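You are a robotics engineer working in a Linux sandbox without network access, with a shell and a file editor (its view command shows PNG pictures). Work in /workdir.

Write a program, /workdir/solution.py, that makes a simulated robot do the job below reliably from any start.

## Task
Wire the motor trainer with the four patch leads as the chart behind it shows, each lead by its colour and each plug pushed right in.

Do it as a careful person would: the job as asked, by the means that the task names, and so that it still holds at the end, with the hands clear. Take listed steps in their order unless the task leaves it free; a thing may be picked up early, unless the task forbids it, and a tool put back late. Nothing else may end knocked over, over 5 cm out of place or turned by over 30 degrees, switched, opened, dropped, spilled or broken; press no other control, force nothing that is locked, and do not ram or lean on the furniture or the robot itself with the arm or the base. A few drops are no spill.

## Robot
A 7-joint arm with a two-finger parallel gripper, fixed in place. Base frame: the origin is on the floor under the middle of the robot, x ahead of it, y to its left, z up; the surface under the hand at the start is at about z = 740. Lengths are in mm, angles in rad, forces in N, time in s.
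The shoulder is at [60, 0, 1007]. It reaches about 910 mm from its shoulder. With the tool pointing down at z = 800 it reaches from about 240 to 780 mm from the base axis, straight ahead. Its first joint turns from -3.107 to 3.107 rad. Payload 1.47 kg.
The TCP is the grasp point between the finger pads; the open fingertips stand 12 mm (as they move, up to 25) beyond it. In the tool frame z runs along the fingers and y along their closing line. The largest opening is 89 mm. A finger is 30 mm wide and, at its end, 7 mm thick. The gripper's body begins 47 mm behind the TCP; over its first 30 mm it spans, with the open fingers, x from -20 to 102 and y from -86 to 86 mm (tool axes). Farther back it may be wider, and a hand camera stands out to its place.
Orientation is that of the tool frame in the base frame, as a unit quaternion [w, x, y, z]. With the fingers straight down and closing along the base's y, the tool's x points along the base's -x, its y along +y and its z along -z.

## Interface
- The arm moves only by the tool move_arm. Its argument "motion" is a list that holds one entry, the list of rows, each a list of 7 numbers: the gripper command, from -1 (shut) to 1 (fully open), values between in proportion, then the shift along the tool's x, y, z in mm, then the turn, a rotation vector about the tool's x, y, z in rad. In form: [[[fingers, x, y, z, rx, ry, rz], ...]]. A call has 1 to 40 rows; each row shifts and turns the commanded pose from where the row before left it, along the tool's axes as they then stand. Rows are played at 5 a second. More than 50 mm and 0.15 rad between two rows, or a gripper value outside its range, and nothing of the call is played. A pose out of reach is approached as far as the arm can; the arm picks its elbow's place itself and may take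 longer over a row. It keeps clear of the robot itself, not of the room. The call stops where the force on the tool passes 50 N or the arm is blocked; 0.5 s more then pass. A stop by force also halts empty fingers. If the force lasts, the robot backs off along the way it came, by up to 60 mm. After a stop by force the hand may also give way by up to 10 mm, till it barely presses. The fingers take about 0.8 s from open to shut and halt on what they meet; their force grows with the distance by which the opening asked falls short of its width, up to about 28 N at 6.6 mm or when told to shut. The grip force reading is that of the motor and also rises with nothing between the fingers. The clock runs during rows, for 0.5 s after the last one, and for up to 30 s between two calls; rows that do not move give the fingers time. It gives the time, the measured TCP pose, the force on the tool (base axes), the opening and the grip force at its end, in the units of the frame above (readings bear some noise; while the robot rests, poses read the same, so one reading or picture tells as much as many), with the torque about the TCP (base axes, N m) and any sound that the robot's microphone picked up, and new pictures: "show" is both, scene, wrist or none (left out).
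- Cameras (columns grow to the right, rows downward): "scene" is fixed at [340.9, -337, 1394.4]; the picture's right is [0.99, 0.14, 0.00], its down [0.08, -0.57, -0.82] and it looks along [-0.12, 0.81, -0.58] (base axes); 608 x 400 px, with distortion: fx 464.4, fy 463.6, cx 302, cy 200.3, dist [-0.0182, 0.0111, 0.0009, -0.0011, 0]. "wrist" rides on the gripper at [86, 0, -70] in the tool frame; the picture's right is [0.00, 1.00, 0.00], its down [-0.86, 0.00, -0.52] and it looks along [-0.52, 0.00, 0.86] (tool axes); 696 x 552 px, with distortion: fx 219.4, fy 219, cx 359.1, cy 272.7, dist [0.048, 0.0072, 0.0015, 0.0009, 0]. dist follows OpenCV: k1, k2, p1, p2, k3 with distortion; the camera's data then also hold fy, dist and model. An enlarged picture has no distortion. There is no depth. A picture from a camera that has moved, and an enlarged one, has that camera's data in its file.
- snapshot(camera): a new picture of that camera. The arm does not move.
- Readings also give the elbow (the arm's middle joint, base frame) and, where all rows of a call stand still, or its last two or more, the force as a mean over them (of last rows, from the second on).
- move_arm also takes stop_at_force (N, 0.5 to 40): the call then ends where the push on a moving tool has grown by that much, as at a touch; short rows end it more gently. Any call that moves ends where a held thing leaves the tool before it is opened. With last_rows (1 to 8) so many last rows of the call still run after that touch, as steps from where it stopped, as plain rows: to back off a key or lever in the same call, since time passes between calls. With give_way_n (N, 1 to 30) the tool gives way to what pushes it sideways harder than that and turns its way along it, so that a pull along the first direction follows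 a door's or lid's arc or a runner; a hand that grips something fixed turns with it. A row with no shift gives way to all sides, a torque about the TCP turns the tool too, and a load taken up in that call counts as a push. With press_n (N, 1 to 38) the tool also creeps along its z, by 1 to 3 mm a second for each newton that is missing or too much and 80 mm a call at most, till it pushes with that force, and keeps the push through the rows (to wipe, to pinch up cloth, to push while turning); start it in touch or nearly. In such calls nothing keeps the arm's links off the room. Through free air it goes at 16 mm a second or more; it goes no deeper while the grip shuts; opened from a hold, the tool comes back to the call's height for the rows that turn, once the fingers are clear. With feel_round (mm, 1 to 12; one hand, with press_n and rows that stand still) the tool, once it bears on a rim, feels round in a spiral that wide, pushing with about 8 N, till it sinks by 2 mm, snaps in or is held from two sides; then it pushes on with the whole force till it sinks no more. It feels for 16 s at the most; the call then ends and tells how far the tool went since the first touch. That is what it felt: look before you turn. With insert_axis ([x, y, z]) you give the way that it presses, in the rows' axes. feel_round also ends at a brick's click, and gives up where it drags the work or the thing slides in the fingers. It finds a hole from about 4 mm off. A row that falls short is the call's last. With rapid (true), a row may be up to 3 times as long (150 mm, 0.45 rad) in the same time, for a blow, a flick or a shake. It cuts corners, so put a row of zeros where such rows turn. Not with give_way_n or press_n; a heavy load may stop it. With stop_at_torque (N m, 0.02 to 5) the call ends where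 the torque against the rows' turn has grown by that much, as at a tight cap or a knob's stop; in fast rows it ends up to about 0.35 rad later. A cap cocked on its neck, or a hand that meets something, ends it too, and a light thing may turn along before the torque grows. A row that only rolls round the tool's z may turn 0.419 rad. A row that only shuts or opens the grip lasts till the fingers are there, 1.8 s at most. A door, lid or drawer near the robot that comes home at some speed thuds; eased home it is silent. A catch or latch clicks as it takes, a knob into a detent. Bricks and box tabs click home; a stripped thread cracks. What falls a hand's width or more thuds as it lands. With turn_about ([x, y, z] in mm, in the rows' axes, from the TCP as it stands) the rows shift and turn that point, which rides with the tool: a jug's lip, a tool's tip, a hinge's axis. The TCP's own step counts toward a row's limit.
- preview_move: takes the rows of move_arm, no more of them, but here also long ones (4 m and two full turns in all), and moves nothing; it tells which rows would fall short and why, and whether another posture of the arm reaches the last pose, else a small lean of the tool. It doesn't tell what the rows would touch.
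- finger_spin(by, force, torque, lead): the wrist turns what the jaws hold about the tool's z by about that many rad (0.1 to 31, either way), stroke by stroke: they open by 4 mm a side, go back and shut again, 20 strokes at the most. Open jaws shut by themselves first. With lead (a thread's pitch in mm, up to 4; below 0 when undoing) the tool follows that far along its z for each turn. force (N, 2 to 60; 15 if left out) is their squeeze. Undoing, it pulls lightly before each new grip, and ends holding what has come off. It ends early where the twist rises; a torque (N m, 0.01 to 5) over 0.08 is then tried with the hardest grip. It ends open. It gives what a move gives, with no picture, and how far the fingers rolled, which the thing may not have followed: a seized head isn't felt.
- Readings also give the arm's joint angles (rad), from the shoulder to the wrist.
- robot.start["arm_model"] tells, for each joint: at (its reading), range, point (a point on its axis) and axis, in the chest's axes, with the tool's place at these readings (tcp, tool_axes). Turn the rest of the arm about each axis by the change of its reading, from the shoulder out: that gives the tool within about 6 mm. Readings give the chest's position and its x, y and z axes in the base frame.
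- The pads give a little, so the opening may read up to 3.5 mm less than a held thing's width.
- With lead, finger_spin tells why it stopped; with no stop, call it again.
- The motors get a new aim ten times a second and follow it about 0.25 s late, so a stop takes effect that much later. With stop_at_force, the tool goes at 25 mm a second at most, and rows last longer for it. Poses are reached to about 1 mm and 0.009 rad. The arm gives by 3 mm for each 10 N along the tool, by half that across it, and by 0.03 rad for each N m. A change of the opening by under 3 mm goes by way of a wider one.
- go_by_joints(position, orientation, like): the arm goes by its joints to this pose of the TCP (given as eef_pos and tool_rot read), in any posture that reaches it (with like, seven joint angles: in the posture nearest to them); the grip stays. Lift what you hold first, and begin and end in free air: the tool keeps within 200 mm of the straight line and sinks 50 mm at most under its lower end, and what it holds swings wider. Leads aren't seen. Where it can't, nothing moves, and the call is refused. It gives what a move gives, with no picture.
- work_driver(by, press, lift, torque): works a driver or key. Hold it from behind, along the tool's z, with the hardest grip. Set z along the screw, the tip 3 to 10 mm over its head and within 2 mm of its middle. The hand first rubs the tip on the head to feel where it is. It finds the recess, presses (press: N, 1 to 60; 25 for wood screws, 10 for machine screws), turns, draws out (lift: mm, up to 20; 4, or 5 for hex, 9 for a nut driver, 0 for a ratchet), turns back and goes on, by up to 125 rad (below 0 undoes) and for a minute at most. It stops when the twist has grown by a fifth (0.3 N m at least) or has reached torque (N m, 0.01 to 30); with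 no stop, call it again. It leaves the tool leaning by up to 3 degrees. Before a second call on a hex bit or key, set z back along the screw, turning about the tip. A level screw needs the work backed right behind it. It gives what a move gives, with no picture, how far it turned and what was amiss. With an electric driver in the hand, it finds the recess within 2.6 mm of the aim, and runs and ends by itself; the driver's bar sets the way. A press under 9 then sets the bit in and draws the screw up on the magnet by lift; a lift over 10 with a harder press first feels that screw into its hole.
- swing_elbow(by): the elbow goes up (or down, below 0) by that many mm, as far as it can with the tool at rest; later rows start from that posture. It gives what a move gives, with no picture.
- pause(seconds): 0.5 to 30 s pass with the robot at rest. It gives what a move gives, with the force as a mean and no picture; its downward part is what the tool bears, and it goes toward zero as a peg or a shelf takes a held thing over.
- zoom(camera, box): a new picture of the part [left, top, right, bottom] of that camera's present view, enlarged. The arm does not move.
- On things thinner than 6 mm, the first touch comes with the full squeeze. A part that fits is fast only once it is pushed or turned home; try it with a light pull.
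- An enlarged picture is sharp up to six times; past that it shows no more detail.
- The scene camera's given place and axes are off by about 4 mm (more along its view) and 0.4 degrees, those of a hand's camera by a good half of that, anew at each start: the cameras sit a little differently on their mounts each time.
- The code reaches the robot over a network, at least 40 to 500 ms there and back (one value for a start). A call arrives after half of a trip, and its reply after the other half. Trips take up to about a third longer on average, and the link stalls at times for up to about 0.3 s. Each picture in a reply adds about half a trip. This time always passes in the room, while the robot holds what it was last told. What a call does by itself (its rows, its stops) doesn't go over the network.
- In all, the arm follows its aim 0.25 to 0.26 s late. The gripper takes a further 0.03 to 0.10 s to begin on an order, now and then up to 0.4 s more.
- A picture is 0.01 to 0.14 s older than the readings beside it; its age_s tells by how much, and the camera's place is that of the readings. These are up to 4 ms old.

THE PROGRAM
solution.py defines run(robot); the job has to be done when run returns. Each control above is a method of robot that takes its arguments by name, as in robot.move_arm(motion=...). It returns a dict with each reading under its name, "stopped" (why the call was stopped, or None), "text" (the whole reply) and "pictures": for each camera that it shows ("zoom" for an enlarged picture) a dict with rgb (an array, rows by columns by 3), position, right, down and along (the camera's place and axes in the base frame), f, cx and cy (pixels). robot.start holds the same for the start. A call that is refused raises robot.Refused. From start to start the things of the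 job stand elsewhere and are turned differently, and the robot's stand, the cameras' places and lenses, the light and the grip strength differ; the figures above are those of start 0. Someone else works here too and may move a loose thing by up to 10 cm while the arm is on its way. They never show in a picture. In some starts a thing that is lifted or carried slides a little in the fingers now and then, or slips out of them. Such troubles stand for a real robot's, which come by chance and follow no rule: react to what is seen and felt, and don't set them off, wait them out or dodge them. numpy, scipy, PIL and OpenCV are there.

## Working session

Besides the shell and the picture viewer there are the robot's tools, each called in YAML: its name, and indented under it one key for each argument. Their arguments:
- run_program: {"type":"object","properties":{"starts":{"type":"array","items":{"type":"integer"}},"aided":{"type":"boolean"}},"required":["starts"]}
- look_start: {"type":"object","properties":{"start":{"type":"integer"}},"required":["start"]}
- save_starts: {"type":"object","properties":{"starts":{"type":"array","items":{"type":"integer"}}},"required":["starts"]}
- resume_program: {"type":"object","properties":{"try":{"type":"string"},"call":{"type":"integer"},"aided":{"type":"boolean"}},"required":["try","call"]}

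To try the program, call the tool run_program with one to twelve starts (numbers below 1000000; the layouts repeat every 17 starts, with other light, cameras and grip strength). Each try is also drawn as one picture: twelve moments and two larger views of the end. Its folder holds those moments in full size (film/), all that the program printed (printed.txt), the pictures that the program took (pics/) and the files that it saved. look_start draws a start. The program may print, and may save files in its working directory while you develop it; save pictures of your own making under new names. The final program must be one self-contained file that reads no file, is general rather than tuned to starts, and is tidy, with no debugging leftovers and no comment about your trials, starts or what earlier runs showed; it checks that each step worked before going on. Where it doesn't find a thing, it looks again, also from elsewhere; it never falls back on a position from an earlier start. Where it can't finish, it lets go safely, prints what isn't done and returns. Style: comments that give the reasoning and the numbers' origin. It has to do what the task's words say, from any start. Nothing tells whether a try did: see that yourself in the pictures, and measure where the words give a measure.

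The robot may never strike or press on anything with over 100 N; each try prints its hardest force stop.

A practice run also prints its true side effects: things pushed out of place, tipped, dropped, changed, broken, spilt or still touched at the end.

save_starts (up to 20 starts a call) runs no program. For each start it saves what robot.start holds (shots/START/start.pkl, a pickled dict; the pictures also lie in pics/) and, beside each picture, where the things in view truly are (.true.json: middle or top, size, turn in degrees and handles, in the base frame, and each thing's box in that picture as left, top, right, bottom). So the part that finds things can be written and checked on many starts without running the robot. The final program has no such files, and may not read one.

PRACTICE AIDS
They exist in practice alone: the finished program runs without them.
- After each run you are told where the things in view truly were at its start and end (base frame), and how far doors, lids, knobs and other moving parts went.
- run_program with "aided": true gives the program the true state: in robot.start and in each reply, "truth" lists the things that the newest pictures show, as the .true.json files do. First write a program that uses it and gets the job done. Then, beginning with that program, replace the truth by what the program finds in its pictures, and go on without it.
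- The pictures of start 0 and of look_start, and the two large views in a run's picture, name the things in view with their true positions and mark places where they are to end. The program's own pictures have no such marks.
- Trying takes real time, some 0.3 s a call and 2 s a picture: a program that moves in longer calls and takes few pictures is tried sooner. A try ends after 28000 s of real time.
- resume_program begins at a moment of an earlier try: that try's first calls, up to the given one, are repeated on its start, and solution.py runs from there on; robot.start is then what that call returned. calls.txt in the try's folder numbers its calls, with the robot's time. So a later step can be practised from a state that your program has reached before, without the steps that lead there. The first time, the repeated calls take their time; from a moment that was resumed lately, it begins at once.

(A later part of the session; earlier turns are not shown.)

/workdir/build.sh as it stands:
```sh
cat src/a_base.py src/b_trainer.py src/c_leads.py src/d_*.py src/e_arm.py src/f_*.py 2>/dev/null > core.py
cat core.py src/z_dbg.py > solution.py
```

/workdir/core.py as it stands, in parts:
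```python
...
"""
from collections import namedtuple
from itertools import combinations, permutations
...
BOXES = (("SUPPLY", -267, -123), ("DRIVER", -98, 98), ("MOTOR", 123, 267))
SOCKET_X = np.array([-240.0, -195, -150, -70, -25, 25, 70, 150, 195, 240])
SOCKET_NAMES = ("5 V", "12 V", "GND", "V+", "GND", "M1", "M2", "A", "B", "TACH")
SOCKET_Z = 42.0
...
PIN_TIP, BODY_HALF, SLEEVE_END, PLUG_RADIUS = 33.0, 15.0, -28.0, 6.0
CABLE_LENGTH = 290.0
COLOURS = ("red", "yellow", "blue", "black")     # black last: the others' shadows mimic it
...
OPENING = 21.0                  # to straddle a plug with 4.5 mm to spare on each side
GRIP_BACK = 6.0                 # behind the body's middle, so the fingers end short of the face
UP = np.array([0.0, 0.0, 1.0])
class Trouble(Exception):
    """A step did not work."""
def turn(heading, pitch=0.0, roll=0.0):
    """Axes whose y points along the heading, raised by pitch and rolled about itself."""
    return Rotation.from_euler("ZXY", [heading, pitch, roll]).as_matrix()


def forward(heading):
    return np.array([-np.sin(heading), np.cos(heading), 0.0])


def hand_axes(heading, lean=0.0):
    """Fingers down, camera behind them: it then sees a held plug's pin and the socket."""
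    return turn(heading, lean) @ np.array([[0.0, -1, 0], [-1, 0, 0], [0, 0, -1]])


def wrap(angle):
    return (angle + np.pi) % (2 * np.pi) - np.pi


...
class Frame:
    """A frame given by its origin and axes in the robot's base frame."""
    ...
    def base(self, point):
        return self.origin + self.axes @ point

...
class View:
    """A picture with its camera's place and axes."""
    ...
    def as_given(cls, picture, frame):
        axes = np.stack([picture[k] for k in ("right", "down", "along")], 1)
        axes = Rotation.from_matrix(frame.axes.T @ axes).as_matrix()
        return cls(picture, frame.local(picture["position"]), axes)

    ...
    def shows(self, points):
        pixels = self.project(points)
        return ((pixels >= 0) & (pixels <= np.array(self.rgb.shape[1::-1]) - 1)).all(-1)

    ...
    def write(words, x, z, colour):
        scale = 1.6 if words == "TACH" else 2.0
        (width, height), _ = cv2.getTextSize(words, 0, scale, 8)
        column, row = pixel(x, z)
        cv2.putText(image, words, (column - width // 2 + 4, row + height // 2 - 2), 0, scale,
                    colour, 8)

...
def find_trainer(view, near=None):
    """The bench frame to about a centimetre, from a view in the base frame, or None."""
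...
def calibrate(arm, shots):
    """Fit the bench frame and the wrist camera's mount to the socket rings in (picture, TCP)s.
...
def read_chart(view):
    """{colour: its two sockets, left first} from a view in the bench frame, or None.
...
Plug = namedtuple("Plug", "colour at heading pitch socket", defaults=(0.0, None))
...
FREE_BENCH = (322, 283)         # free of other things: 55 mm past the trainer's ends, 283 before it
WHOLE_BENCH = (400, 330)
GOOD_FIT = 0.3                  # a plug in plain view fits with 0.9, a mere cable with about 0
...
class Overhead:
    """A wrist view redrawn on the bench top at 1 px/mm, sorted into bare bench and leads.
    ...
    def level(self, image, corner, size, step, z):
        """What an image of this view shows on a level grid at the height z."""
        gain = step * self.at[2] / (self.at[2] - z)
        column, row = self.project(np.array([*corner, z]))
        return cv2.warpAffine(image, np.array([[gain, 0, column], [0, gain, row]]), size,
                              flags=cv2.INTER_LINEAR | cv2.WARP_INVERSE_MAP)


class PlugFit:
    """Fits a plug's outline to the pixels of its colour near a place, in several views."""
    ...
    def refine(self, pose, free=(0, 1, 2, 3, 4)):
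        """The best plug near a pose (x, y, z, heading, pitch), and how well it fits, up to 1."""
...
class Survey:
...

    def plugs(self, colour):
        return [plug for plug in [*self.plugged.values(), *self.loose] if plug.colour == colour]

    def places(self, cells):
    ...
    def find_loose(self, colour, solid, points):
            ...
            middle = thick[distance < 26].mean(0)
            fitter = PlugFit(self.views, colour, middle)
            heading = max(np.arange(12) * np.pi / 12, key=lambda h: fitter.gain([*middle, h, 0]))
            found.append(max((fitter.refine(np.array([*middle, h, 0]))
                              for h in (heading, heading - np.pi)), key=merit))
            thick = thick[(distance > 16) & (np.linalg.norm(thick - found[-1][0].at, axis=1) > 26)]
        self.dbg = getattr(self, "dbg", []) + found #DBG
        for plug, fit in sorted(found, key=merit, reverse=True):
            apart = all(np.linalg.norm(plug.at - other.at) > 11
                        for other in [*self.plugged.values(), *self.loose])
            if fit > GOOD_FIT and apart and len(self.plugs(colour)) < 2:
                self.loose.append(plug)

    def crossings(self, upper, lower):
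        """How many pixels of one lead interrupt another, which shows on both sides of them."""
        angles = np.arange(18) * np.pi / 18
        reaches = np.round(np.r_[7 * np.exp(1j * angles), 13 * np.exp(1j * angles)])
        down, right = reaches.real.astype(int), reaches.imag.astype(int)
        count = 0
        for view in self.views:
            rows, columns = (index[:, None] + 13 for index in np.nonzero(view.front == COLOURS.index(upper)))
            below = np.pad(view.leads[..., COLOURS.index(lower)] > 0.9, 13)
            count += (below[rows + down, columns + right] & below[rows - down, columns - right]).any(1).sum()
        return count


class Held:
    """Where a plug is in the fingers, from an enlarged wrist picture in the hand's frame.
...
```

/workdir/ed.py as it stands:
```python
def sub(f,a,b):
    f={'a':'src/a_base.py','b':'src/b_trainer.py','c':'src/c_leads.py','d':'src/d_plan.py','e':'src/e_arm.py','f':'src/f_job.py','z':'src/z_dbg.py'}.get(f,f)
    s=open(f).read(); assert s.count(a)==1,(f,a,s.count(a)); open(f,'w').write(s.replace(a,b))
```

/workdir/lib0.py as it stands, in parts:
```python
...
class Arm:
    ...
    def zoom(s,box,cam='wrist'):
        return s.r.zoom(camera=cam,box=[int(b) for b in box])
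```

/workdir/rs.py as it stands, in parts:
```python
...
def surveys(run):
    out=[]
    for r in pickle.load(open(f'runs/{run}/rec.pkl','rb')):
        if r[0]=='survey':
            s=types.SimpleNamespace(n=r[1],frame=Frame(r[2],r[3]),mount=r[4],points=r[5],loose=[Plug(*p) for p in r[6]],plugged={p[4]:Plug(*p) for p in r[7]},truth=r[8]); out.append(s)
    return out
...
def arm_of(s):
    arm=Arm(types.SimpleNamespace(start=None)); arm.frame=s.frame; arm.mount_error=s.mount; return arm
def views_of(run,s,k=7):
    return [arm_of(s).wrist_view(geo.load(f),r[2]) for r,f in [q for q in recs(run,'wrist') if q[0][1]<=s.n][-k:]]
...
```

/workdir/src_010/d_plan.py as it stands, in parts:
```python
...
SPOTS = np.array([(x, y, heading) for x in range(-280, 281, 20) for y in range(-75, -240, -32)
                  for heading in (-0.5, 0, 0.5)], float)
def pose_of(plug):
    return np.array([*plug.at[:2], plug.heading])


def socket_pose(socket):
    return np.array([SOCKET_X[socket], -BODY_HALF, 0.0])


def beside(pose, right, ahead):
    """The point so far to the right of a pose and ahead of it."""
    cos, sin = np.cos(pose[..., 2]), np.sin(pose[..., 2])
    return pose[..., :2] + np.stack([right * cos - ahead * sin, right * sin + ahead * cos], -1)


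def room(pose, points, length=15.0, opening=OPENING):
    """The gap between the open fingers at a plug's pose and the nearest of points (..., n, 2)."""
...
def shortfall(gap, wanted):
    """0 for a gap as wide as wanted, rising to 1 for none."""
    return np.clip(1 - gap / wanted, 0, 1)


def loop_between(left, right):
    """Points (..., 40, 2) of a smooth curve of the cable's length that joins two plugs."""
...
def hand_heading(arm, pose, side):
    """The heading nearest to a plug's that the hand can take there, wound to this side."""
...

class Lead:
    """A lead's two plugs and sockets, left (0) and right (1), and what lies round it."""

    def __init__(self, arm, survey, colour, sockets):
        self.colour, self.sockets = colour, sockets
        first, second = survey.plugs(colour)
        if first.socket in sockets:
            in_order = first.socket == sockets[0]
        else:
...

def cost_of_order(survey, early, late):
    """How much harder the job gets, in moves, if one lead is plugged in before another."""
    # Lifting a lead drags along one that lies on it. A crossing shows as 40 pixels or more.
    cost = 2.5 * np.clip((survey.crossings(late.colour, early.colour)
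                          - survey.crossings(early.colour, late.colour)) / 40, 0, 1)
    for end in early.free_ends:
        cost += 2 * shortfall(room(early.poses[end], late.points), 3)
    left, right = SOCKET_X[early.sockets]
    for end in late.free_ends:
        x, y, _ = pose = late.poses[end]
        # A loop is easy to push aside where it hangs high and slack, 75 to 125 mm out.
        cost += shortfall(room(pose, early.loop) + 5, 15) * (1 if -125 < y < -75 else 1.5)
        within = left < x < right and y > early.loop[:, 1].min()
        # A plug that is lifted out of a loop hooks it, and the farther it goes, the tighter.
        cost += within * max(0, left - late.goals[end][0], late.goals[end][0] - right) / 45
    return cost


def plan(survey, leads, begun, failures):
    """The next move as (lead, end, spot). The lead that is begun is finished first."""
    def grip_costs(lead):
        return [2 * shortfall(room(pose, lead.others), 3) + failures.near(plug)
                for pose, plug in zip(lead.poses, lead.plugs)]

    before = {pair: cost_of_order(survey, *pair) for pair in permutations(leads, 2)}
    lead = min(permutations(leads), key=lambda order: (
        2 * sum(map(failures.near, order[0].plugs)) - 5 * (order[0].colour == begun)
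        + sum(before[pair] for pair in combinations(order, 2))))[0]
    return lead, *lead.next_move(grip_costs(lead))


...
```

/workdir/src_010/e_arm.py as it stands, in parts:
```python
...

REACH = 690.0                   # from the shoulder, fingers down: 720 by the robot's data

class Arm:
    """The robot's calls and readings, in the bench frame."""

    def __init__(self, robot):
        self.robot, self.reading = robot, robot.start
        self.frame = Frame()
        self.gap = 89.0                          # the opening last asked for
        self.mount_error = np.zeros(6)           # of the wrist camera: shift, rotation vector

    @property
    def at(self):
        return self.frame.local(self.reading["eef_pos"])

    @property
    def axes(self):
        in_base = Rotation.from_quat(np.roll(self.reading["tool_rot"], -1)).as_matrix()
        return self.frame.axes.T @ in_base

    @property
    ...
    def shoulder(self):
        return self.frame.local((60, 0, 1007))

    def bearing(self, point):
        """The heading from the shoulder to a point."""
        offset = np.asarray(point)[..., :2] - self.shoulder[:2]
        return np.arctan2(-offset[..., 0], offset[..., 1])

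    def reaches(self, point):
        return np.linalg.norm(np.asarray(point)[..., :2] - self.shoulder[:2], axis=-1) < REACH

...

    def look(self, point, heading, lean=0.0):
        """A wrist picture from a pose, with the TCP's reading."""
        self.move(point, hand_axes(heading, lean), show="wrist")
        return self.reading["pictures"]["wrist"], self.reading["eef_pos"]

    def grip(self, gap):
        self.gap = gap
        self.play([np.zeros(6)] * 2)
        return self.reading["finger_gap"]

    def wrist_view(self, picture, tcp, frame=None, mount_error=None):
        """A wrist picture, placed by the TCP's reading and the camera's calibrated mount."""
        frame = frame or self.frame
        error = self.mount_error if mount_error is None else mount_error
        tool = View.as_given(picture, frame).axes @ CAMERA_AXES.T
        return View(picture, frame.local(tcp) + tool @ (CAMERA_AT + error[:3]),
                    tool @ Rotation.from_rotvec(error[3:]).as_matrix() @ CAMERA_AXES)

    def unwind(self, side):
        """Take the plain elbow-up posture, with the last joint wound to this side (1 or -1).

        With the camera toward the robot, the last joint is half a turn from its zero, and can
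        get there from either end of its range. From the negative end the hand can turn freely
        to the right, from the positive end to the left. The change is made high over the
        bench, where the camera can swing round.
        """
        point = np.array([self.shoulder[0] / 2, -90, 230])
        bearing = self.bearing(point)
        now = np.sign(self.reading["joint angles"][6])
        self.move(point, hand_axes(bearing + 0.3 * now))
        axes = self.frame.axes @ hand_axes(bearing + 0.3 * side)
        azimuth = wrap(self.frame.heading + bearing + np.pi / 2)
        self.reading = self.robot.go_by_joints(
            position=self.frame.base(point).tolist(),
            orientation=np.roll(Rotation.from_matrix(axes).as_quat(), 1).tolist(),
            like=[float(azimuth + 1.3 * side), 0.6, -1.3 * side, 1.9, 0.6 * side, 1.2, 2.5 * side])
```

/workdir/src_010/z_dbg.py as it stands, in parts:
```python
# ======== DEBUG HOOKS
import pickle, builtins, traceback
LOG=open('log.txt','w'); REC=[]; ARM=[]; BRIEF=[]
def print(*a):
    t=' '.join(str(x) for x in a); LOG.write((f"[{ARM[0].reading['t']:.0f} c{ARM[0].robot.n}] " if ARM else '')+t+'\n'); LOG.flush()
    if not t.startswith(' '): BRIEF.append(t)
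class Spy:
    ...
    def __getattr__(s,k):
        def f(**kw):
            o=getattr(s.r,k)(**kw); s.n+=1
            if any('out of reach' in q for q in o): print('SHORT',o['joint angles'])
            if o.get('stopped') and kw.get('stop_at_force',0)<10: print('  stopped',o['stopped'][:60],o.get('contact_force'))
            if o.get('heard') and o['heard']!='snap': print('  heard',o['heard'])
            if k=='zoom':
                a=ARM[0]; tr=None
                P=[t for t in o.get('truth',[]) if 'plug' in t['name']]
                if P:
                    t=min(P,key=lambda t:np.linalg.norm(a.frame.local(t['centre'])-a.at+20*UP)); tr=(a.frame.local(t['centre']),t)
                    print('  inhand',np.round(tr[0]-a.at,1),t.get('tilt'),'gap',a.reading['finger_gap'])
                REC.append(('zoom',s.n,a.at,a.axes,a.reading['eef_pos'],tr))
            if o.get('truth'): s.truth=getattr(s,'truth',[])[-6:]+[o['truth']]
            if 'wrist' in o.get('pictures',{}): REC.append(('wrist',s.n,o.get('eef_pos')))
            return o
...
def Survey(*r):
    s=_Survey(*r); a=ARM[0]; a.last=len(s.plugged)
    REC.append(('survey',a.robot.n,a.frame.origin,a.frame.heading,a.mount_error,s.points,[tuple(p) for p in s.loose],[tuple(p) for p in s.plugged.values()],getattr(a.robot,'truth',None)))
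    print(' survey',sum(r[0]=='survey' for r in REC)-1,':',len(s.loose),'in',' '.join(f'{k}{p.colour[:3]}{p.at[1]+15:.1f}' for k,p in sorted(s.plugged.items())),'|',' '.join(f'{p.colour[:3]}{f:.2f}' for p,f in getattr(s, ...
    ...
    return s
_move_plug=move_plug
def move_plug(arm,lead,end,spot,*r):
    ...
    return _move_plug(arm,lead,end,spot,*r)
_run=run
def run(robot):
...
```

```bash
cd /workdir; python - <<'E'
from ed import sub
sub('c','''    def crossings(self, upper, lower):''','''    def cable(self, plug):
        """Points of the cable from a plug's sleeve on, 8 mm apart, as far as it can be followed."""
        way = -turn(plug.heading, plug.pitch)[:, 1]
        path, hidden = [plug.at - (SLEEVE_END + 8) * way, plug.at - SLEEVE_END * way], 0
        points = self.points[plug.colour]
        while hidden < 4 and len(path) < CABLE_LENGTH / 8 + 2:
            ahead = path[-1] + 8 * way / np.linalg.norm(way)
            near = points[np.linalg.norm((points - ahead) / (6, 6, 12), axis=1) < 1]
            path.append(near.mean(0) if len(near) else ahead)
            way, hidden = path[-1] - path[-3], 0 if len(near) else hidden + 1
        return np.array(path[1:max(len(path) - hidden, 5)])

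    def crossings(self, upper, lower):''')
s=open('src/d_plan.py').read()
s=s[:s.index('class Lead:')]+'''def outline(plug):
    """Points round a plug, from its sleeve to its pin."""
    half_widths = {-26: 3, -20: 4, -14: 6, -7: 6, 0: 6, 7: 6, 14: 6, 20: 2, 26: 2, 32: 2}
    points = np.array([(side * half, y, 0) for y, half in half_widths.items() for side in (-1, 1)])
    return plug.at + points @ turn(plug.heading, plug.pitch).T


class Lead:
    """A lead's two plugs and sockets, left (0) and right (1), and what lies round it."""

    def __init__(self, arm, survey, colour, sockets):
        self.arm, self.survey, self.colour, self.sockets = arm, survey, colour, sockets
        first, *rest = survey.plugs(colour)
        second = rest[0] if rest else self.hidden_plug(first)
        if first.socket in sockets:
            in_order = first.socket == sockets[0]
        else:
            ahead = forward(first.heading) + forward(second.heading)
            in_order = np.cross(second.at - first.at, ahead)[2] > 0
        self.plugs = [first, second] if in_order else [second, first]
        self.hidden_end = None if rest else int(in_order)
        self.poses = [pose_of(plug) for plug in self.plugs]
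        self.goals = [socket_pose(socket) for socket in sockets]
        self.free_ends = [end for end in (0, 1) if self.plugs[end].socket != sockets[end]]
        self.loop = loop_between(*self.goals)
        self.points = survey.points[colour]
        self.others = np.vstack([survey.points[other] for other in COLOURS if other != colour])
        # A spot needs room for the fingers, and for the pin and the sleeve to lie flat.
        self.spot_costs = (1 + 3 * shortfall(room(SPOTS, self.others, 38), 14)
                           + shortfall(room(SPOTS, self.others[self.others[:, 2] > 18], 60), 8)
                           + 0.3 * np.abs(SPOTS[:, 2]) + 9 * ~arm.reaches(SPOTS)
                           + 9 * (SPOTS[:, 2] - arm.bearing(SPOTS) > 0.4))

    def hidden_plug(self, partner):
        """A plug that does not show must be about where its cable is last seen."""
        before, last = self.survey.cable(partner)[[-3, -1]]
        heading = heading_of(last - before)
        return Plug(self.colour, last - SLEEVE_END * forward(heading), heading)

    def round_about(self, end, cable_points=5):
        """The points of all leads, but for this plug and the first part of its cable."""
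        plug = self.plugs[end]
        own = np.vstack([outline(plug), self.survey.cable(plug)[:cable_points]])
        apart = cKDTree(own[:, :2]).query(self.points[:, :2])[0] > 8
        return np.vstack([self.others, self.points[apart]])

    def hemmed_in(self, end):
        """Whether another plug or the trainer leaves the hand no room to take a plug."""
        plug, pose = self.plugs[end], self.poses[end]
        askew = min(abs(wrap(hand_heading(self.arm, pose, side) - pose[2])) for side in (-1, 1))
        return end == self.hidden_end or askew > MOST_ASKEW or any(
            room(pose, outline(other), opening=TIGHT_OPENING) < 0 and other.at[2] > plug.at[2] - 8
            for other in self.survey.plugs() if other is not plug)

    @staticmethod
    def strain(end, pose, partner):
        return strain(partner, pose) if end else strain(pose, partner)

    def costs_of_spots(self, end):
        """A cable follows when it is pulled, but buckles when its plug is moved backward."""
        x, y, _ = self.poses[end]
        return (self.spot_costs + np.maximum(y - 20 - SPOTS[:, 1], 0) / 40
                + 9 * (np.hypot(SPOTS[:, 0] - x, SPOTS[:, 1] - y) < 35))

    def spot_near(self, end, point, further_costs=0):
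        costs = (self.spot_costs + self.strain(end, SPOTS, self.poses[1 - end]) + further_costs
                 + np.linalg.norm(SPOTS[:, :2] - point[:2], axis=1) / 80)
        return SPOTS[costs.argmin()]

    def next_move(self, grip_costs, detour_cost):
        """(end, spot) to begin the cheapest way in: straight to the socket, with no spot, or,
        where the cable is too short for that, by way of one or two spots on the bench."""
        if len(self.free_ends) == 1:
            return self.free_ends[0], None
        options = []
        for end in (0, 1):
            partner, partner_goal = self.poses[1 - end], self.goals[1 - end]
            straight = self.strain(end, self.goals[end], partner)
            second_spot = (self.strain(end, SPOTS[:, None], SPOTS) + self.costs_of_spots(1 - end)
                           + self.strain(end, self.goals[end], SPOTS)).min(1)
            detours = (self.costs_of_spots(end) + self.strain(end, SPOTS, partner) + detour_cost
                       + np.minimum(self.strain(end, SPOTS, partner_goal), second_spot))
            options += [(grip_costs[end] + straight, end, None),
                        (grip_costs[end] + detours.min(), end, SPOTS[detours.argmin()])]
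        return min(options, key=lambda option: option[0])[1:]

    def tug(self, end, tries):
        """How to draw a plug into the open by its cable: the hand's pose on the cable, the
        cable's height there, and the hand's pose afterward. Each try grips farther back."""
        pose, cable = self.poses[end], self.survey.cable(self.plugs[end])[:14]
        near, options = self.round_about(end, 16), []
        for i in range(1, len(cable) - 1):
            for reverse in (0, np.pi):
                along = np.array([*cable[i, :2], heading_of(cable[i] - cable[i + 1]) + reverse])
                grip = np.array([*along[:2], hand_heading(self.arm, along, -1)])
                cost = (abs(i - 1 - 2 * tries) / 8 + 4 * abs(wrap(grip[2] - along[2]))
                        + 5 * shortfall(room(grip, near, opening=CABLE_OPENING) + 4, 10))
                options.append((cost + reverse / 6, grip, cable[i, 2], reverse))
        _, grip, height, reverse = min(options, key=lambda option: option[0])
        length = np.linalg.norm(grip[:2] - pose[:2])
        drawn = (SPOTS[:, :2] - pose[:2]) @ (grip[:2] - pose[:2]) / length
        spot = self.spot_near(end, pose, 2 * shortfall(drawn, 30)
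                              + 9 * (length - SPOTS[:, 1] > FREE_BENCH[1] - 15))
        goal = np.array([*beside(spot, 0, -length), spot[2] + reverse])
        return grip, height, np.array([*goal[:2], hand_heading(self.arm, goal, -1)])


'''+s[s.index('def cost_of_order'):s.index('def plan(')]+'''class History:
    """What has been tried, so that a move that does not work is not simply repeated."""

    def __init__(self):
        self.begun = None                        # the colour of the lead last moved
        self.failed = []                         # plugs, as they lay
        self.detours = Counter()                 # by colour
        self.pressed = Counter()                 # by socket

    def failures(self, plug):
        return sum(old.colour == plug.colour and np.linalg.norm(old.at - plug.at) < 20
                   for old in self.failed)


def plan(survey, leads, history):
    """The next move as (lead, end, spot). The lead that is begun is finished first."""
    before = {pair: cost_of_order(survey, *pair) for pair in permutations(leads, 2)}
    lead = min(permutations(leads), key=lambda order: (
        2 * sum(map(history.failures, order[0].plugs)) - 5 * (order[0].colour == history.begun)
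        + sum(before[pair] for pair in combinations(order, 2))))[0]
    grip_costs = [0.5 * (lead.hemmed_in(end) + history.failures(lead.plugs[end])) for end in (0, 1)]
    return lead, *lead.next_move(grip_costs, max(history.detours[lead.colour] - 1, 0))


'''
open('src/d_plan.py','w').write(s)
sub('c','''    def plugs(self, colour):
        return [plug for plug in [*self.plugged.values(), *self.loose] if plug.colour == colour]
''','''    def plugs(self, colour=None):
        return [plug for plug in [*self.plugged.values(), *self.loose]
                if colour in (None, plug.colour)]
''')
sub('c','''            apart = all(np.linalg.norm(plug.at - other.at) > 11
                        for other in [*self.plugged.values(), *self.loose])
''','''            apart = all(np.linalg.norm(plug.at - other.at) > 11 for other in self.plugs())
''')
sub('a','from collections import namedtuple','from collections import Counter, namedtuple')
sub('a','''GRIP_BACK =''','''TIGHT_OPENING = 18.0            # 3 mm to spare, where things lie close
CABLE_OPENING = 15.0            # a cable is 5 mm thick, and curved
MOST_ASKEW = 0.55               # rad: the closing pads still turn a plug by that much
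GRIP_BACK =''')
sub('a','''def hand_axes(''','''def heading_of(direction):
    return np.arctan2(-direction[..., 0], direction[..., 1])


def hand_axes(''')

# ---- arm
sub('e','''        offset = np.asarray(point)[..., :2] - self.shoulder[:2]
        return np.arctan2(-offset[..., 0], offset[..., 1])
''','''        return heading_of(np.asarray(point)[..., :2] - self.shoulder[:2])
''')
sub('e','''        self.mount_error =''','''        self.side = 1 if robot.start["joint angles"][6] > 0 else -1      # see unwind()
        self.clicks = 0                          # how often a plug was heard to snap home
        self.mount_error =''')
s=open('src/e_arm.py').read()
s=s[:s.index('    @property\n    def force')]+s[s.index('    @property\n    def shoulder'):s.index('    def reaches')]+'''    def reaches(self, point, reach=REACH - 30):
        return np.linalg.norm(np.asarray(point)[..., :2] - self.shoulder[:2], axis=-1) < reach

    def winding(self, point, axes):
        """The hand's heading, counted without a jump over the range of the last joint."""
        middle = self.bearing(point) + self.side * np.pi / 2
        return middle + wrap(heading_of(-axes[:, 0]) - middle)

    def play(self, steps, **options):
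        """Play rows of (shift, turn) in the tool's axes; tells whether they all ran."""
        rows = [[self.gap / 44.5 - 1] + [float(v) for v in step] for step in steps]
        for first in range(0, len(rows), 40):
            self.reading = self.robot.move_arm(motion=[rows[first:first + 40]], **options)
            self.clicks += "snap" in str(self.reading.get("heard"))
            if self.reading["stopped"] or "out of reach" in self.reading["text"]:
                return False
        return True

    def move(self, point, axes=None, step=40.0, **options):
        """Go straight to a pose, by at most `step` mm a row; tells whether nothing stopped it."""
        if not self.reaches(point, REACH):
            raise Trouble("the place is out of reach")
        start = now = self.axes
        axes = start if axes is None else axes
        shift = np.asarray(point, float) - self.at
        swing = self.winding(point, axes) - self.winding(self.at, start)
        tilt = Rotation.from_matrix((turn(swing) @ start).T @ axes).as_rotvec()
        count = int(max(np.linalg.norm(shift) / step, np.linalg.norm([swing, *tilt]) / 0.12)) + 1
        steps = []
        for share in np.arange(1, count + 1) / count:
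            then = turn(share * swing) @ start @ Rotation.from_rotvec(share * tilt).as_matrix()
            steps.append(np.r_[shift @ now / count, Rotation.from_matrix(now.T @ then).as_rotvec()])
            now = then
        # Still rows let the arm settle; a picture is up to 0.14 s older than its pose.
        return self.play(steps + [STILL] * (2 if "show" in options else 1), **options)

'''+s[s.index('    def look('):s.index('    def unwind')]+'''    def unwind(self, side):
        """Take the plain posture, upper arm forward, with the last joint wound to this side.

        With the camera toward the robot, the last joint is half a turn from its zero, and can
        get there from either end of its range. From the negative end (-1) the hand can turn
        freely to the right, from the positive end (1) to the left. The change is made high
        over the bench, where the camera can swing round, and 430 mm from the shoulder, where
        the upper arm can stand upright, so that the tool swings least.
        """
        bearing = self.bearing((0, 0))
        point = self.shoulder * (1, 1, 0) + 430 * forward(bearing) + 230 * UP
        self.move(point, hand_axes(bearing + 0.3 * self.side))
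        if self.reading["joint angles"][1] < -0.2:
            self.reading = self.robot.swing_elbow(by=150)
        axes = self.frame.axes @ hand_axes(bearing + 0.25)
        azimuth, aside = wrap(self.frame.heading + bearing + np.pi / 2), 0.5 * (side < 0)
        self.reading = self.robot.go_by_joints(
            position=self.frame.base(point).tolist(),
            orientation=np.roll(Rotation.from_matrix(axes).as_quat(), 1).tolist(),
            like=[float(azimuth - 3 * aside), 0.1 + aside, 3.5 * aside, 2.2, -aside, 1.2, 2.8 * side])
        self.side = side


'''
s=s.replace('[np.zeros(6)] * 2','[STILL] * 2').replace("REACH = 690.0                   # from the shoulder, fingers down: 720 by the robot's data","REACH = 720.0                   # from the shoulder, fingers down, by the robot's data\nSTILL = np.zeros(6)")
open('src/e_arm.py','w').write(s)
E
cat > src/f_job.py <<'E'
# ---------------------------------------------------------------- handling a plug

# TCP heights. The shut fingertips stand 25 mm beyond the TCP.
GRIP_Z = 26.5                   # tips 1.5 mm over the bench
CARRY_Z = 88.0                  # tips and a held plug pass over the plugged-in leads
HOVER_Z = 118.0                 # a plug under the fingers shows in front of their tips
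LOOK_Z = 190.0                  # tips pass over the motor, which stands 135 mm high
GENTLE = 6.0                    # N: well over the noise, under the 9 N that pull a plug out
FIRM = 22.0                     # N: twice what a straight plug needs to snap home
SHUT = 2.0                      # an opening too narrow for a cable


def grip_point(pose, z):
    return np.array([*beside(pose, 0, -GRIP_BACK), z])


def look_again(arm, plug, heading):
    """The plug as it lies now, seen from just above it: someone may have moved it."""
    view = arm.wrist_view(*arm.look(grip_point(pose_of(plug), HOVER_Z), heading))
    seen, fit = PlugFit([Overhead(view, WHOLE_BENCH)], plug.colour, plug.at).refine(
        np.array([*plug.at, plug.heading, plug.pitch]), free=(0, 1, 3))
    shift = np.linalg.norm(seen.at - plug.at)
    print('  again', np.round(seen.at - plug.at, 1), round(fit, 2)) #DBG
    if fit < GOOD_FIT / 2 or shift > 8:
        raise Trouble("the plug is no longer where it was")
    return seen if shift > 2.5 and fit > 0.7 else plug


def open_place(pose, hanging):
    """The nearest pose over which none of these points hang, for the fingers and a plug."""
    offsets = np.stack(np.meshgrid(*[np.arange(-48, 49, 3)] * 2), -1).reshape(-1, 2)
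    places = np.c_[beside(pose, *offsets.T), np.full(len(offsets), pose[2])]
    too_near_face = places[:, 1] > max(pose[1], -45 - 80 * abs(np.sin(pose[2])))
    costs = (np.linalg.norm(offsets, axis=1) / 30 + 9 * too_near_face
             + 4 * shortfall(room(places, hanging, opening=SHUT), 5)
             + 1.5 * shortfall(room(places, hanging, 40, opening=SHUT), 3))
    print('  down', offsets[costs.argmin()], round(costs.min(), 1)) #DBG
    return places[costs.argmin()]


def grasp(arm, pose, top, z, opening, near):
    """Shut the fingers at a pose and TCP height z, on a thing that is `top` mm high.

    To trap no other cable, they go down shut, where none hangs, and then move over the thing
    and open. That eases hanging cables aside with the fingers' outsides. Returns the way
    back up, as TCP points.
    """
    place, axes = open_place(pose, near[near[:, 2] > max(top - 2, 11)]), hand_axes(pose[2])
    over = GRIP_Z + top + 1
    way = [grip_point(place, CARRY_Z), grip_point(place, over), grip_point(pose, over)]
    way = way[:2] if np.allclose(place, pose) else way
    print('  room', round(room(pose, near), 1), 'z', round(z, 1), 'open', round(opening)) #DBG
    if not (arm.move(way[0], axes)
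            and all(arm.move(point, axes, stop_at_force=GENTLE) for point in way[1:])):
        raise Trouble("the fingers met something on their way")
    arm.grip(opening)
    arm.move(grip_point(pose, z), axes, step=3, stop_at_force=GENTLE)
    if arm.at[2] > z + 5:
        raise Trouble("something lies under the fingertips")
    arm.grip(0)
    print('  gap', arm.reading["finger_gap"], 'z', round(arm.at[2], 1)) #DBG
    return way[:1] if len(way) == 2 else way[::-1]


def holds_plug(arm):
    """The body is 12 mm across its flats and 16 across its corners."""
    return 10 < arm.reading["finger_gap"] < 17


def carry(arm, point, heading, lean=0.0):
    arrived = arm.move(point, hand_axes(heading, lean), stop_at_force=GENTLE)
    if not holds_plug(arm):
        raise Trouble("the plug slipped out")
    if not arrived:
        raise Trouble("the lead is caught")


def lower(arm, z):
    """Lower what is held until the TCP is at z, or until it rests on something."""
    point = (*arm.at[:2], max(z, GRIP_Z))
    if not arm.move(point, stop_at_force=GENTLE / 2) and arm.at[2] > point[2] + 12:
        arm.move(point, stop_at_force=GENTLE)


def let_go(arm):
    arm.grip(max(arm.gap, OPENING))
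    arm.move((*arm.at[:2], max(arm.at[2], HOVER_Z)), step=20)
    arm.gap = SHUT


def look_in_hand(arm, colour):
    wrist = arm.robot.start["pictures"]["wrist"]
    column, row = round(wrist["cx"]), round(wrist["cy"])
    picture = arm.robot.zoom(camera="wrist", box=[column - 98, row - 35, column + 98, row + 120])
    view = arm.wrist_view(picture["pictures"]["zoom"], arm.reading["eef_pos"])
    hand = arm.axes @ hand_axes(0).T
    return Held(View(view.picture, (view.at - arm.at) @ hand, hand.T @ view.axes), colour)


def press(arm):
    """Feel round for the hole, if the pin is not in it yet, and push the plug right in."""
    arm.play([STILL] * 3, press_n=FIRM, feel_round=6, insert_axis=arm.axes[1].tolist())


def plug_in(arm, colour, socket, drop):
    """Put the held plug, its middle `drop` mm below the TCP, into a socket."""
    hole = np.array([SOCKET_X[socket], 0, SOCKET_Z])
    before = hole + (0, -PIN_TIP - GRIP_BACK - 19, drop)       # clear even if the plug has slid
    carry(arm, (*before[:2], CARRY_Z), 0)
    carry(arm, before, 0)
    measure, clicks = ("height", -drop), arm.clicks
    for _ in range(3):
        *tip, pitch = look_in_hand(arm, colour).pose(*measure)
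        if pitch > 0.06:
            # Something of its colour behind the sleeve has the same look as a raised pin.
            carry(arm, before + (20, 0, 25), 0)
            *tip, pitch = min([(*tip, pitch), look_in_hand(arm, colour).pose(*measure)],
                              key=lambda pose: pose[2])
        print('  held', np.round(tip, 1), round(pitch, 2), measure[0]) #DBG
        if not (-0.5 < pitch < 0.25 and 28 < tip[0] < 54):
            raise Trouble("the plug has slid too far in the fingers")
        # The hand leans so that the pin is level.
        lean = -pitch * (abs(pitch) > 0.04)
        touching = hole - turn(0, lean) @ (0, *tip)
        carry(arm, touching - (0, 12, 0), 0, lean)
        arm.move(touching + (0, 20, 0), hand_axes(0, lean), step=2, stop_at_force=GENTLE / 2)
        depth = arm.at[1] - touching[1]
        print('  touch', np.round(arm.at - touching, 1)) #DBG
        # The pin meets the face at depth 0, the socket's spring at 13 and is home at 18. A
        # touch elsewhere shows that the plug has slid along the line of sight.
        if abs(depth) < 3 or depth > 9:
            press(arm)
            print('  push', np.round(arm.at - touching, 1), arm.clicks - clicks) #DBG
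            if arm.clicks > clicks or arm.at[1] - touching[1] > 16:
                return
        measure = ("reach", tip[0] - depth) if depth < 9 else measure
        arm.move(arm.at - (0, 16 + max(depth, 0), 0), stop_at_force=FIRM)
    raise Trouble("the pin did not find the hole")


def move_plug(arm, lead, end, spot):
    """Take a lead's plug to a spot on the bench or, with no spot, into its socket."""
    plug, near = lead.plugs[end], lead.round_about(end)
    heading = hand_heading(arm, lead.poses[end], -1)
    if abs(wrap(heading - plug.heading)) > MOST_ASKEW:
        # Wound to the left the hand reaches no socket, so it only lays the plug straight.
        arm.unwind(1)
        heading = hand_heading(arm, lead.poses[end], 1)
        spot = lead.spot_near(end, lead.goals[end] if spot is None else spot)
    if plug.socket is None:
        plug = look_again(arm, plug, heading)
    pose = np.array([*plug.at[:2], heading])
    # A plug that lies askew to the hand needs a wider opening, and the pads then turn it.
    askew = 38 * abs(np.sin(plug.heading - heading))
    opening = askew + (OPENING if room(pose, near, opening=OPENING + askew) > 2 else TIGHT_OPENING)
    height = PLUG_RADIUS if plug.at[2] < 7 else plug.at[2]
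    # The fingertips stay over a cable that lies on the bench beside the plug.
    z = GRIP_Z + max(height - 7, 4 * (room(pose, near, opening=opening) < 1))
    way_up = grasp(arm, pose, height + PLUG_RADIUS + 20 * abs(np.sin(plug.pitch)), z, opening, near)
    if not holds_plug(arm):
        raise Trouble("the fingers did not close on the plug")
    drop = arm.at[2] - height
    try:
        if plug.socket is not None:
            arm.move(arm.at - (0, 30, 0), stop_at_force=FIRM)
            way_up = [(*arm.at[:2], CARRY_Z)]
        for point in way_up:
            carry(arm, point, heading)
        if spot is None:
            plug_in(arm, lead.colour, lead.sockets[end], drop)
        else:
            carry(arm, grip_point(spot, CARRY_Z), hand_heading(arm, spot, arm.side))
            lower(arm, drop + PLUG_RADIUS + 0.5)
    except (Trouble, arm.robot.Refused):
        if arm.reading["finger_gap"] > SHUT:
            spot = lead.spot_near(end, (arm.at[:2] + pose[:2]) / 2)
            if arm.move((*arm.at[:2], CARRY_Z), stop_at_force=GENTLE):
                arm.move(grip_point(spot, CARRY_Z), hand_axes(hand_heading(arm, spot, arm.side)),
                         stop_at_force=GENTLE)
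            lower(arm, drop + PLUG_RADIUS + 0.5)
        raise


def draw_out(arm, lead, end, tries):
    """Draw a plug that the fingers can't get round into the open, by its cable."""
    grip, height, goal = lead.tug(end, tries)
    print('  tug', np.round(grip, 1), round(height), np.round(goal, 1)) #DBG
    arm.move(grip_point(grip, HOVER_Z), hand_axes(grip[2]))
    # On the bench a cable's middle is 2.5 mm high, so the tips go down as far as they can.
    grasp(arm, grip, height + 4, GRIP_Z - 1 + max(height - 7, 0), CABLE_OPENING,
          lead.round_about(end, 16))
    if arm.reading["finger_gap"] < SHUT:
        raise Trouble("the fingers did not close on the cable")
    # High enough for the tips to pass over plugs, low enough for the plug to slide under loops.
    z = max(arm.at[2], GRIP_Z + 15)
    drawn = (arm.move(grip_point(grip, z), stop_at_force=GENTLE)
             and arm.move(grip_point(goal, z), hand_axes(goal[2]), stop_at_force=GENTLE))
    lower(arm, GRIP_Z + 2)
    if not drawn:
        raise Trouble("the lead is caught")


def press_home(arm, lead, end):
    """Push a plug right in that is in its socket but stands proud."""
    pose = lead.poses[end]
    arm.move(grip_point(pose, HOVER_Z), hand_axes(0))
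    grasp(arm, pose, SOCKET_Z + PLUG_RADIUS, GRIP_Z + SOCKET_Z - PLUG_RADIUS, OPENING,
          lead.round_about(end))
    if not holds_plug(arm):
        raise Trouble("the fingers did not close on the plug")
    press(arm)


# ---------------------------------------------------------------- the job

# Three staggered rows, so that cables of any direction are seen from different sides.
LOOK_POINTS = np.array([(-230, -190), (-200, -5), (-80, -115), (0, -5), (80, -115), (200, -5),
                        (230, -190)], float)
MOST_MOVES = 32                 # four for each plug


def look_round(arm, shift=(0, 0)):
    shots = []
    for point in (LOOK_POINTS if arm.at[0] < 0 else LOOK_POINTS[::-1]) + shift:
        while not arm.reaches(point):
            point -= (10 * np.sign(point[0] - arm.shoulder[0]), 5)
        # Square to the face, as far as the last joint allows.
        shots.append(arm.look((*point, LOOK_Z), min(0, arm.bearing(point) + 0.2)))
    return shots


def locate_trainer(arm):
    """The rough bench frame. If the start's pictures don't give it, the arm moves round at
    its height, out of the scene camera's way, and looks outward itself."""
    for heading in (None, -1.6, -0.8, 0.0, -1.2, -2.4):
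        if heading is not None:
            point = arm.shoulder * (1, 1, 0) + 450 * forward(heading) + arm.at[2] * UP
            arm.move(point, hand_axes(heading + 0.3 * arm.side, 0.3), show="both")
        for camera in ("scene", "wrist"):
            frame = find_trainer(View.as_given(arm.reading["pictures"][camera], Frame()))
            if frame:
                return frame
    raise Trouble("the trainer is nowhere to be seen")


def measure_sockets(arm):
    """Calibrate on views from near, far and aslant; returns those that serve for a survey."""
    for shift in np.array([(0, 0, 0), (40, -20, 0), (-40, -30, 0)]):
        shots = [arm.look(shift + point, *angles) for point, *angles in (
            ((0, -185, LOOK_Z), 0), ((90, -70, 125), -0.5, 0.4), ((-130, -70, 125), 0, 0.4),
            ((-190, -70, 125), -0.6))]
        arm.frame = find_trainer(View.as_given(shots[2][0], Frame()), arm.frame) or arm.frame
        overhead_shots = look_round(arm, shift[:2])
        if calibrate(arm, shots + overhead_shots):
            return overhead_shots
    raise Trouble("the sockets could not be measured")


def look_at_chart(arm):
    for point in ((0, -10, 330), (-90, -20, 300), (90, -20, 360), (0, -80, 280)):
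        wiring = read_chart(arm.wrist_view(*arm.look(point, 0, 0.95)))
        if wiring:
            return wiring
    raise Trouble("the chart could not be read")


def survey_leads(arm, shots):
    """A survey from these shots or, if it lacks a plug, a better one from other places."""
    best = Survey([Overhead(arm.wrist_view(*shot)) for shot in shots])
    for shift, area in (((45, -40), FREE_BENCH), ((-45, -60), WHOLE_BENCH)):
        if len(best.plugs()) < 2 * len(COLOURS):
            again = Survey([Overhead(arm.wrist_view(*shot), area) for shot in look_round(arm, shift)])
            best = max(best, again, key=lambda survey: len(survey.plugs()))
    return best


def is_home(survey, history, colour, socket):
    """A plug that has not passed the socket's spring stands 4.5 mm proud; the survey is good
    to 2 mm. Once a plug has been pressed firmly again, it is given one more mm."""
    plug = survey.plugged.get(socket)
    return (plug is not None and plug.colour == colour
            and plug.at[1] + BODY_HALF > -2 - min(history.pressed[socket], 1))


def make_move(arm, survey, leads, history):
    """Do the one thing that is due next."""
    proud = [(lead, end, None) for lead in leads for end in (0, 1) if end not in lead.free_ends
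             and not is_home(survey, history, lead.colour, lead.sockets[end])]
    unplugged = [lead for lead in leads if lead.free_ends]
    lead, end, spot = plan(survey, unplugged, history) if unplugged else proud[0]
    history.begun, tries = lead.colour, history.failures(lead.plugs[end])
    print(' MOVE', lead.colour, np.round(lead.plugs[end].at), round(lead.plugs[end].heading, 2), round(lead.plugs[end].pitch, 2), '->', lead.sockets[end] if spot is None else spot) #DBG
    try:
        # An upper arm that leans back may come forward with the first joint at its limit.
        if arm.reading["joint angles"][1] < 0:
            arm.unwind(-1)
        if not unplugged:
            press_home(arm, lead, end)
            history.pressed[lead.sockets[end]] += 1
        elif lead.plugs[end].socket is None and (lead.hemmed_in(end) + tries) % 2:
            history.failed.append(lead.plugs[end])             # counts only if it stays put
            draw_out(arm, lead, end, tries)
        else:
            move_plug(arm, lead, end, spot)
            history.detours[lead.colour] += spot is not None
    except (Trouble, arm.robot.Refused) as trouble:
        print(f"{lead.colour} lead: {trouble}")
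        if history.failures(lead.plugs[end]) == tries:
            history.failed.append(lead.plugs[end])
    finally:
        let_go(arm)
    if arm.side > 0:
        arm.unwind(-1)


def wire_up(arm, wiring, shots):
    """Survey and move in turn; returns the (colour, socket)s that are not right in the end."""
    history = History()
    for move in range(MOST_MOVES + 1):
        survey = survey_leads(arm, shots)
        wrong = [(colour, socket) for colour in COLOURS for socket in wiring[colour]
                 if not is_home(survey, history, colour, socket)]
        leads = [Lead(arm, survey, colour, wiring[colour]) for colour in dict(wrong)
                 if survey.plugs(colour)]
        if not leads or move == MOST_MOVES:
            return wrong
        make_move(arm, survey, leads, history)
        shots = look_round(arm)


def run(robot):
    arm = Arm(robot)
    try:
        arm.frame = locate_trainer(arm)
        arm.gap = SHUT
        arm.unwind(-1)
        wiring = look_at_chart(arm)
        wrong = wire_up(arm, wiring, measure_sockets(arm))
    except (Trouble, robot.Refused) as trouble:
        print(f"Not done: the trainer is not fully wired, because {trouble}.")
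        return
    for colour, socket in wrong:
        box = next(name for name, left, right in BOXES if left < SOCKET_X[socket] < right)
        print(f"Not done: no {colour} plug is seen right in {box} {SOCKET_NAMES[socket]}.")
    if not wrong:
        print("All four leads are plugged in as the chart shows.")
E
python - <<'E'
s=open('/workdir/src/z_dbg.py').read()
s=s[:s.index('_move_plug=')]+'''def _wrap(f,tag):
    def g(arm,lead,end,*r):
        BRIEF.append(lead.colour[:3]+(tag or (f'{lead.sockets[end]}' if r[0] is None else '-p'))); return f(arm,lead,end,*r)
    return g
move_plug,draw_out,press_home=_wrap(move_plug,''),_wrap(draw_out,'-TUG'),_wrap(press_home,'-PRESS')
MOST_MOVES=18
'''+s[s.index('_run=run'):]
s=s.replace("print('SHORT',o['joint angles'])","print('  SHORT',np.round(o['joint angles'],1))")
s=s.replace("kw.get('stop_at_force',0)<10:","kw.get('stop_at_force',0)!=3 and 'press_n' not in kw:")
s=s.replace("            if k=='zoom':","            if k=='go_by_joints': print('  joints',np.round(o['joint angles'],1))\n            if k=='zoom':")
open('/workdir/src/z_dbg.py','w').write(s)
E
sh build.sh; python - <<'E'
from rs import *
for run,i in (('010_start22',1),('010_start18',7),('010_start17',15),('010_start17',4),('010_start22',8)):
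    S=surveys(run)[i]; s=Survey([Overhead(v) for v in views_of(run,S)]); arm=arm_of(S)
    W=dict(red=[1,3],black=[2,4],yellow=[5,8],blue=[6,7])
    L=[l for l in (Lead(arm,s,c,W[c]) for c in COLOURS) if l.free_ends]
    l,e,sp=plan(s,L,History()); print(run,i,l.colour,e,sp)
    for l in L:
        for e in l.free_ends:
            if l.hemmed_in(e): print('   ',l.colour,np.round(l.poses[e],1),len(s.cable(l.plugs[e])),[np.round(v,1) for v in l.tug(e,0)])
E
```

```text
Traceback (most recent call last):
  File "<stdin>", line 3, in <module>
  File "/workdir/rs.py", line 18, in views_of
    return [arm_of(s).wrist_view(geo.load(f),r[2]) for r,f in [q for q in recs(run,'wrist') if q[0][1]<=s.n][-k:]]
            ~~~~~~^^^
  File "/workdir/rs.py", line 16, in arm_of
    arm=Arm(types.SimpleNamespace(start=None)); arm.frame=s.frame; arm.mount_error=s.mount; return arm
  File "/workdir/core.py", line 850, in __init__
    self.side = 1 if robot.start["joint angles"][6] > 0 else -1      # see unwind()
                     ~~~~~~~~~~~^^^^^^^^^^^^^^^^
TypeError: 'NoneType' object is not subscriptable
```

```bash
cd /workdir; sed -i "s/start=None/start={'joint angles':[-1]*7}/" rs.py; cat > tmp/pl.py <<'E'
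import sys; sys.path.insert(0,'.')
from rs import *
W=dict(red=[1,3],black=[2,4],yellow=[5,8],blue=[6,7])
for a in sys.argv[1:]:
    run,i=a.split(':'); S=surveys(run)[int(i)]; s=Survey([Overhead(v) for v in views_of(run,S)]); arm=arm_of(S)
    L=[l for l in (Lead(arm,s,c,W[c]) for c in COLOURS) if l.free_ends]
    l,e,sp=plan(s,L,History()); print(run,i,l.colour,e,sp)
    for l in L:
        for e in l.free_ends:
            if l.hemmed_in(e): print('   ',l.colour,np.round(l.poses[e],1),len(s.cable(l.plugs[e])),*[np.round(v,1) for v in l.tug(e,0)])
E
sed -i '1a np.set_printoptions(suppress=True)' dev.py; sed -i 's/^import pickle, builtins, traceback/&; np.set_printoptions(suppress=True)/' src/z_dbg.py; sh build.sh; python tmp/pl.py 010_start22:1 010_start18:7 010_start17:15 010_start17:4 010_start22:8
```

```text
010_start22 1 red 0 None
    red [-160.9 -120.     0.7] 38 [-138.7 -148.2    0.7] 5.9 [-120.  -174.9   -0. ]
    black [-178.7 -122.     0.2] 38 [-170.  -156.8    0.3] 5.4 [-200.  -206.8    0. ]
010_start18 7 black 1 None
    red [-65.1 -72.1  -0.4] 38 [ -84.6 -128.6   -0.3] 6.2 [-120.  -166.8    0. ]
    red [-43.1 -64.    0.2] 38 [-36.5 -99.4   0.2] 5.7 [  17.2 -138.6    0.5]
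    black [-80.4 -69.5  -0.1] 13 [ -83.2 -105.6   -0.2] 4.7 [-157.4 -170.8   -0.5]
010_start17 15 red 1 None
010_start17 4 red 0 [-100.  -75.    0.]
010_start22 8 red 0 None
    red [-160.8 -119.9    0.7] 38 [-138.6 -148.     0.7] 5.7 [-120.  -174.8   -0. ]
    black [-180.1 -120.1    0.2] 38 [-171.5 -154.5    0.3] 5.5 [-200.  -206.5    0. ]
```

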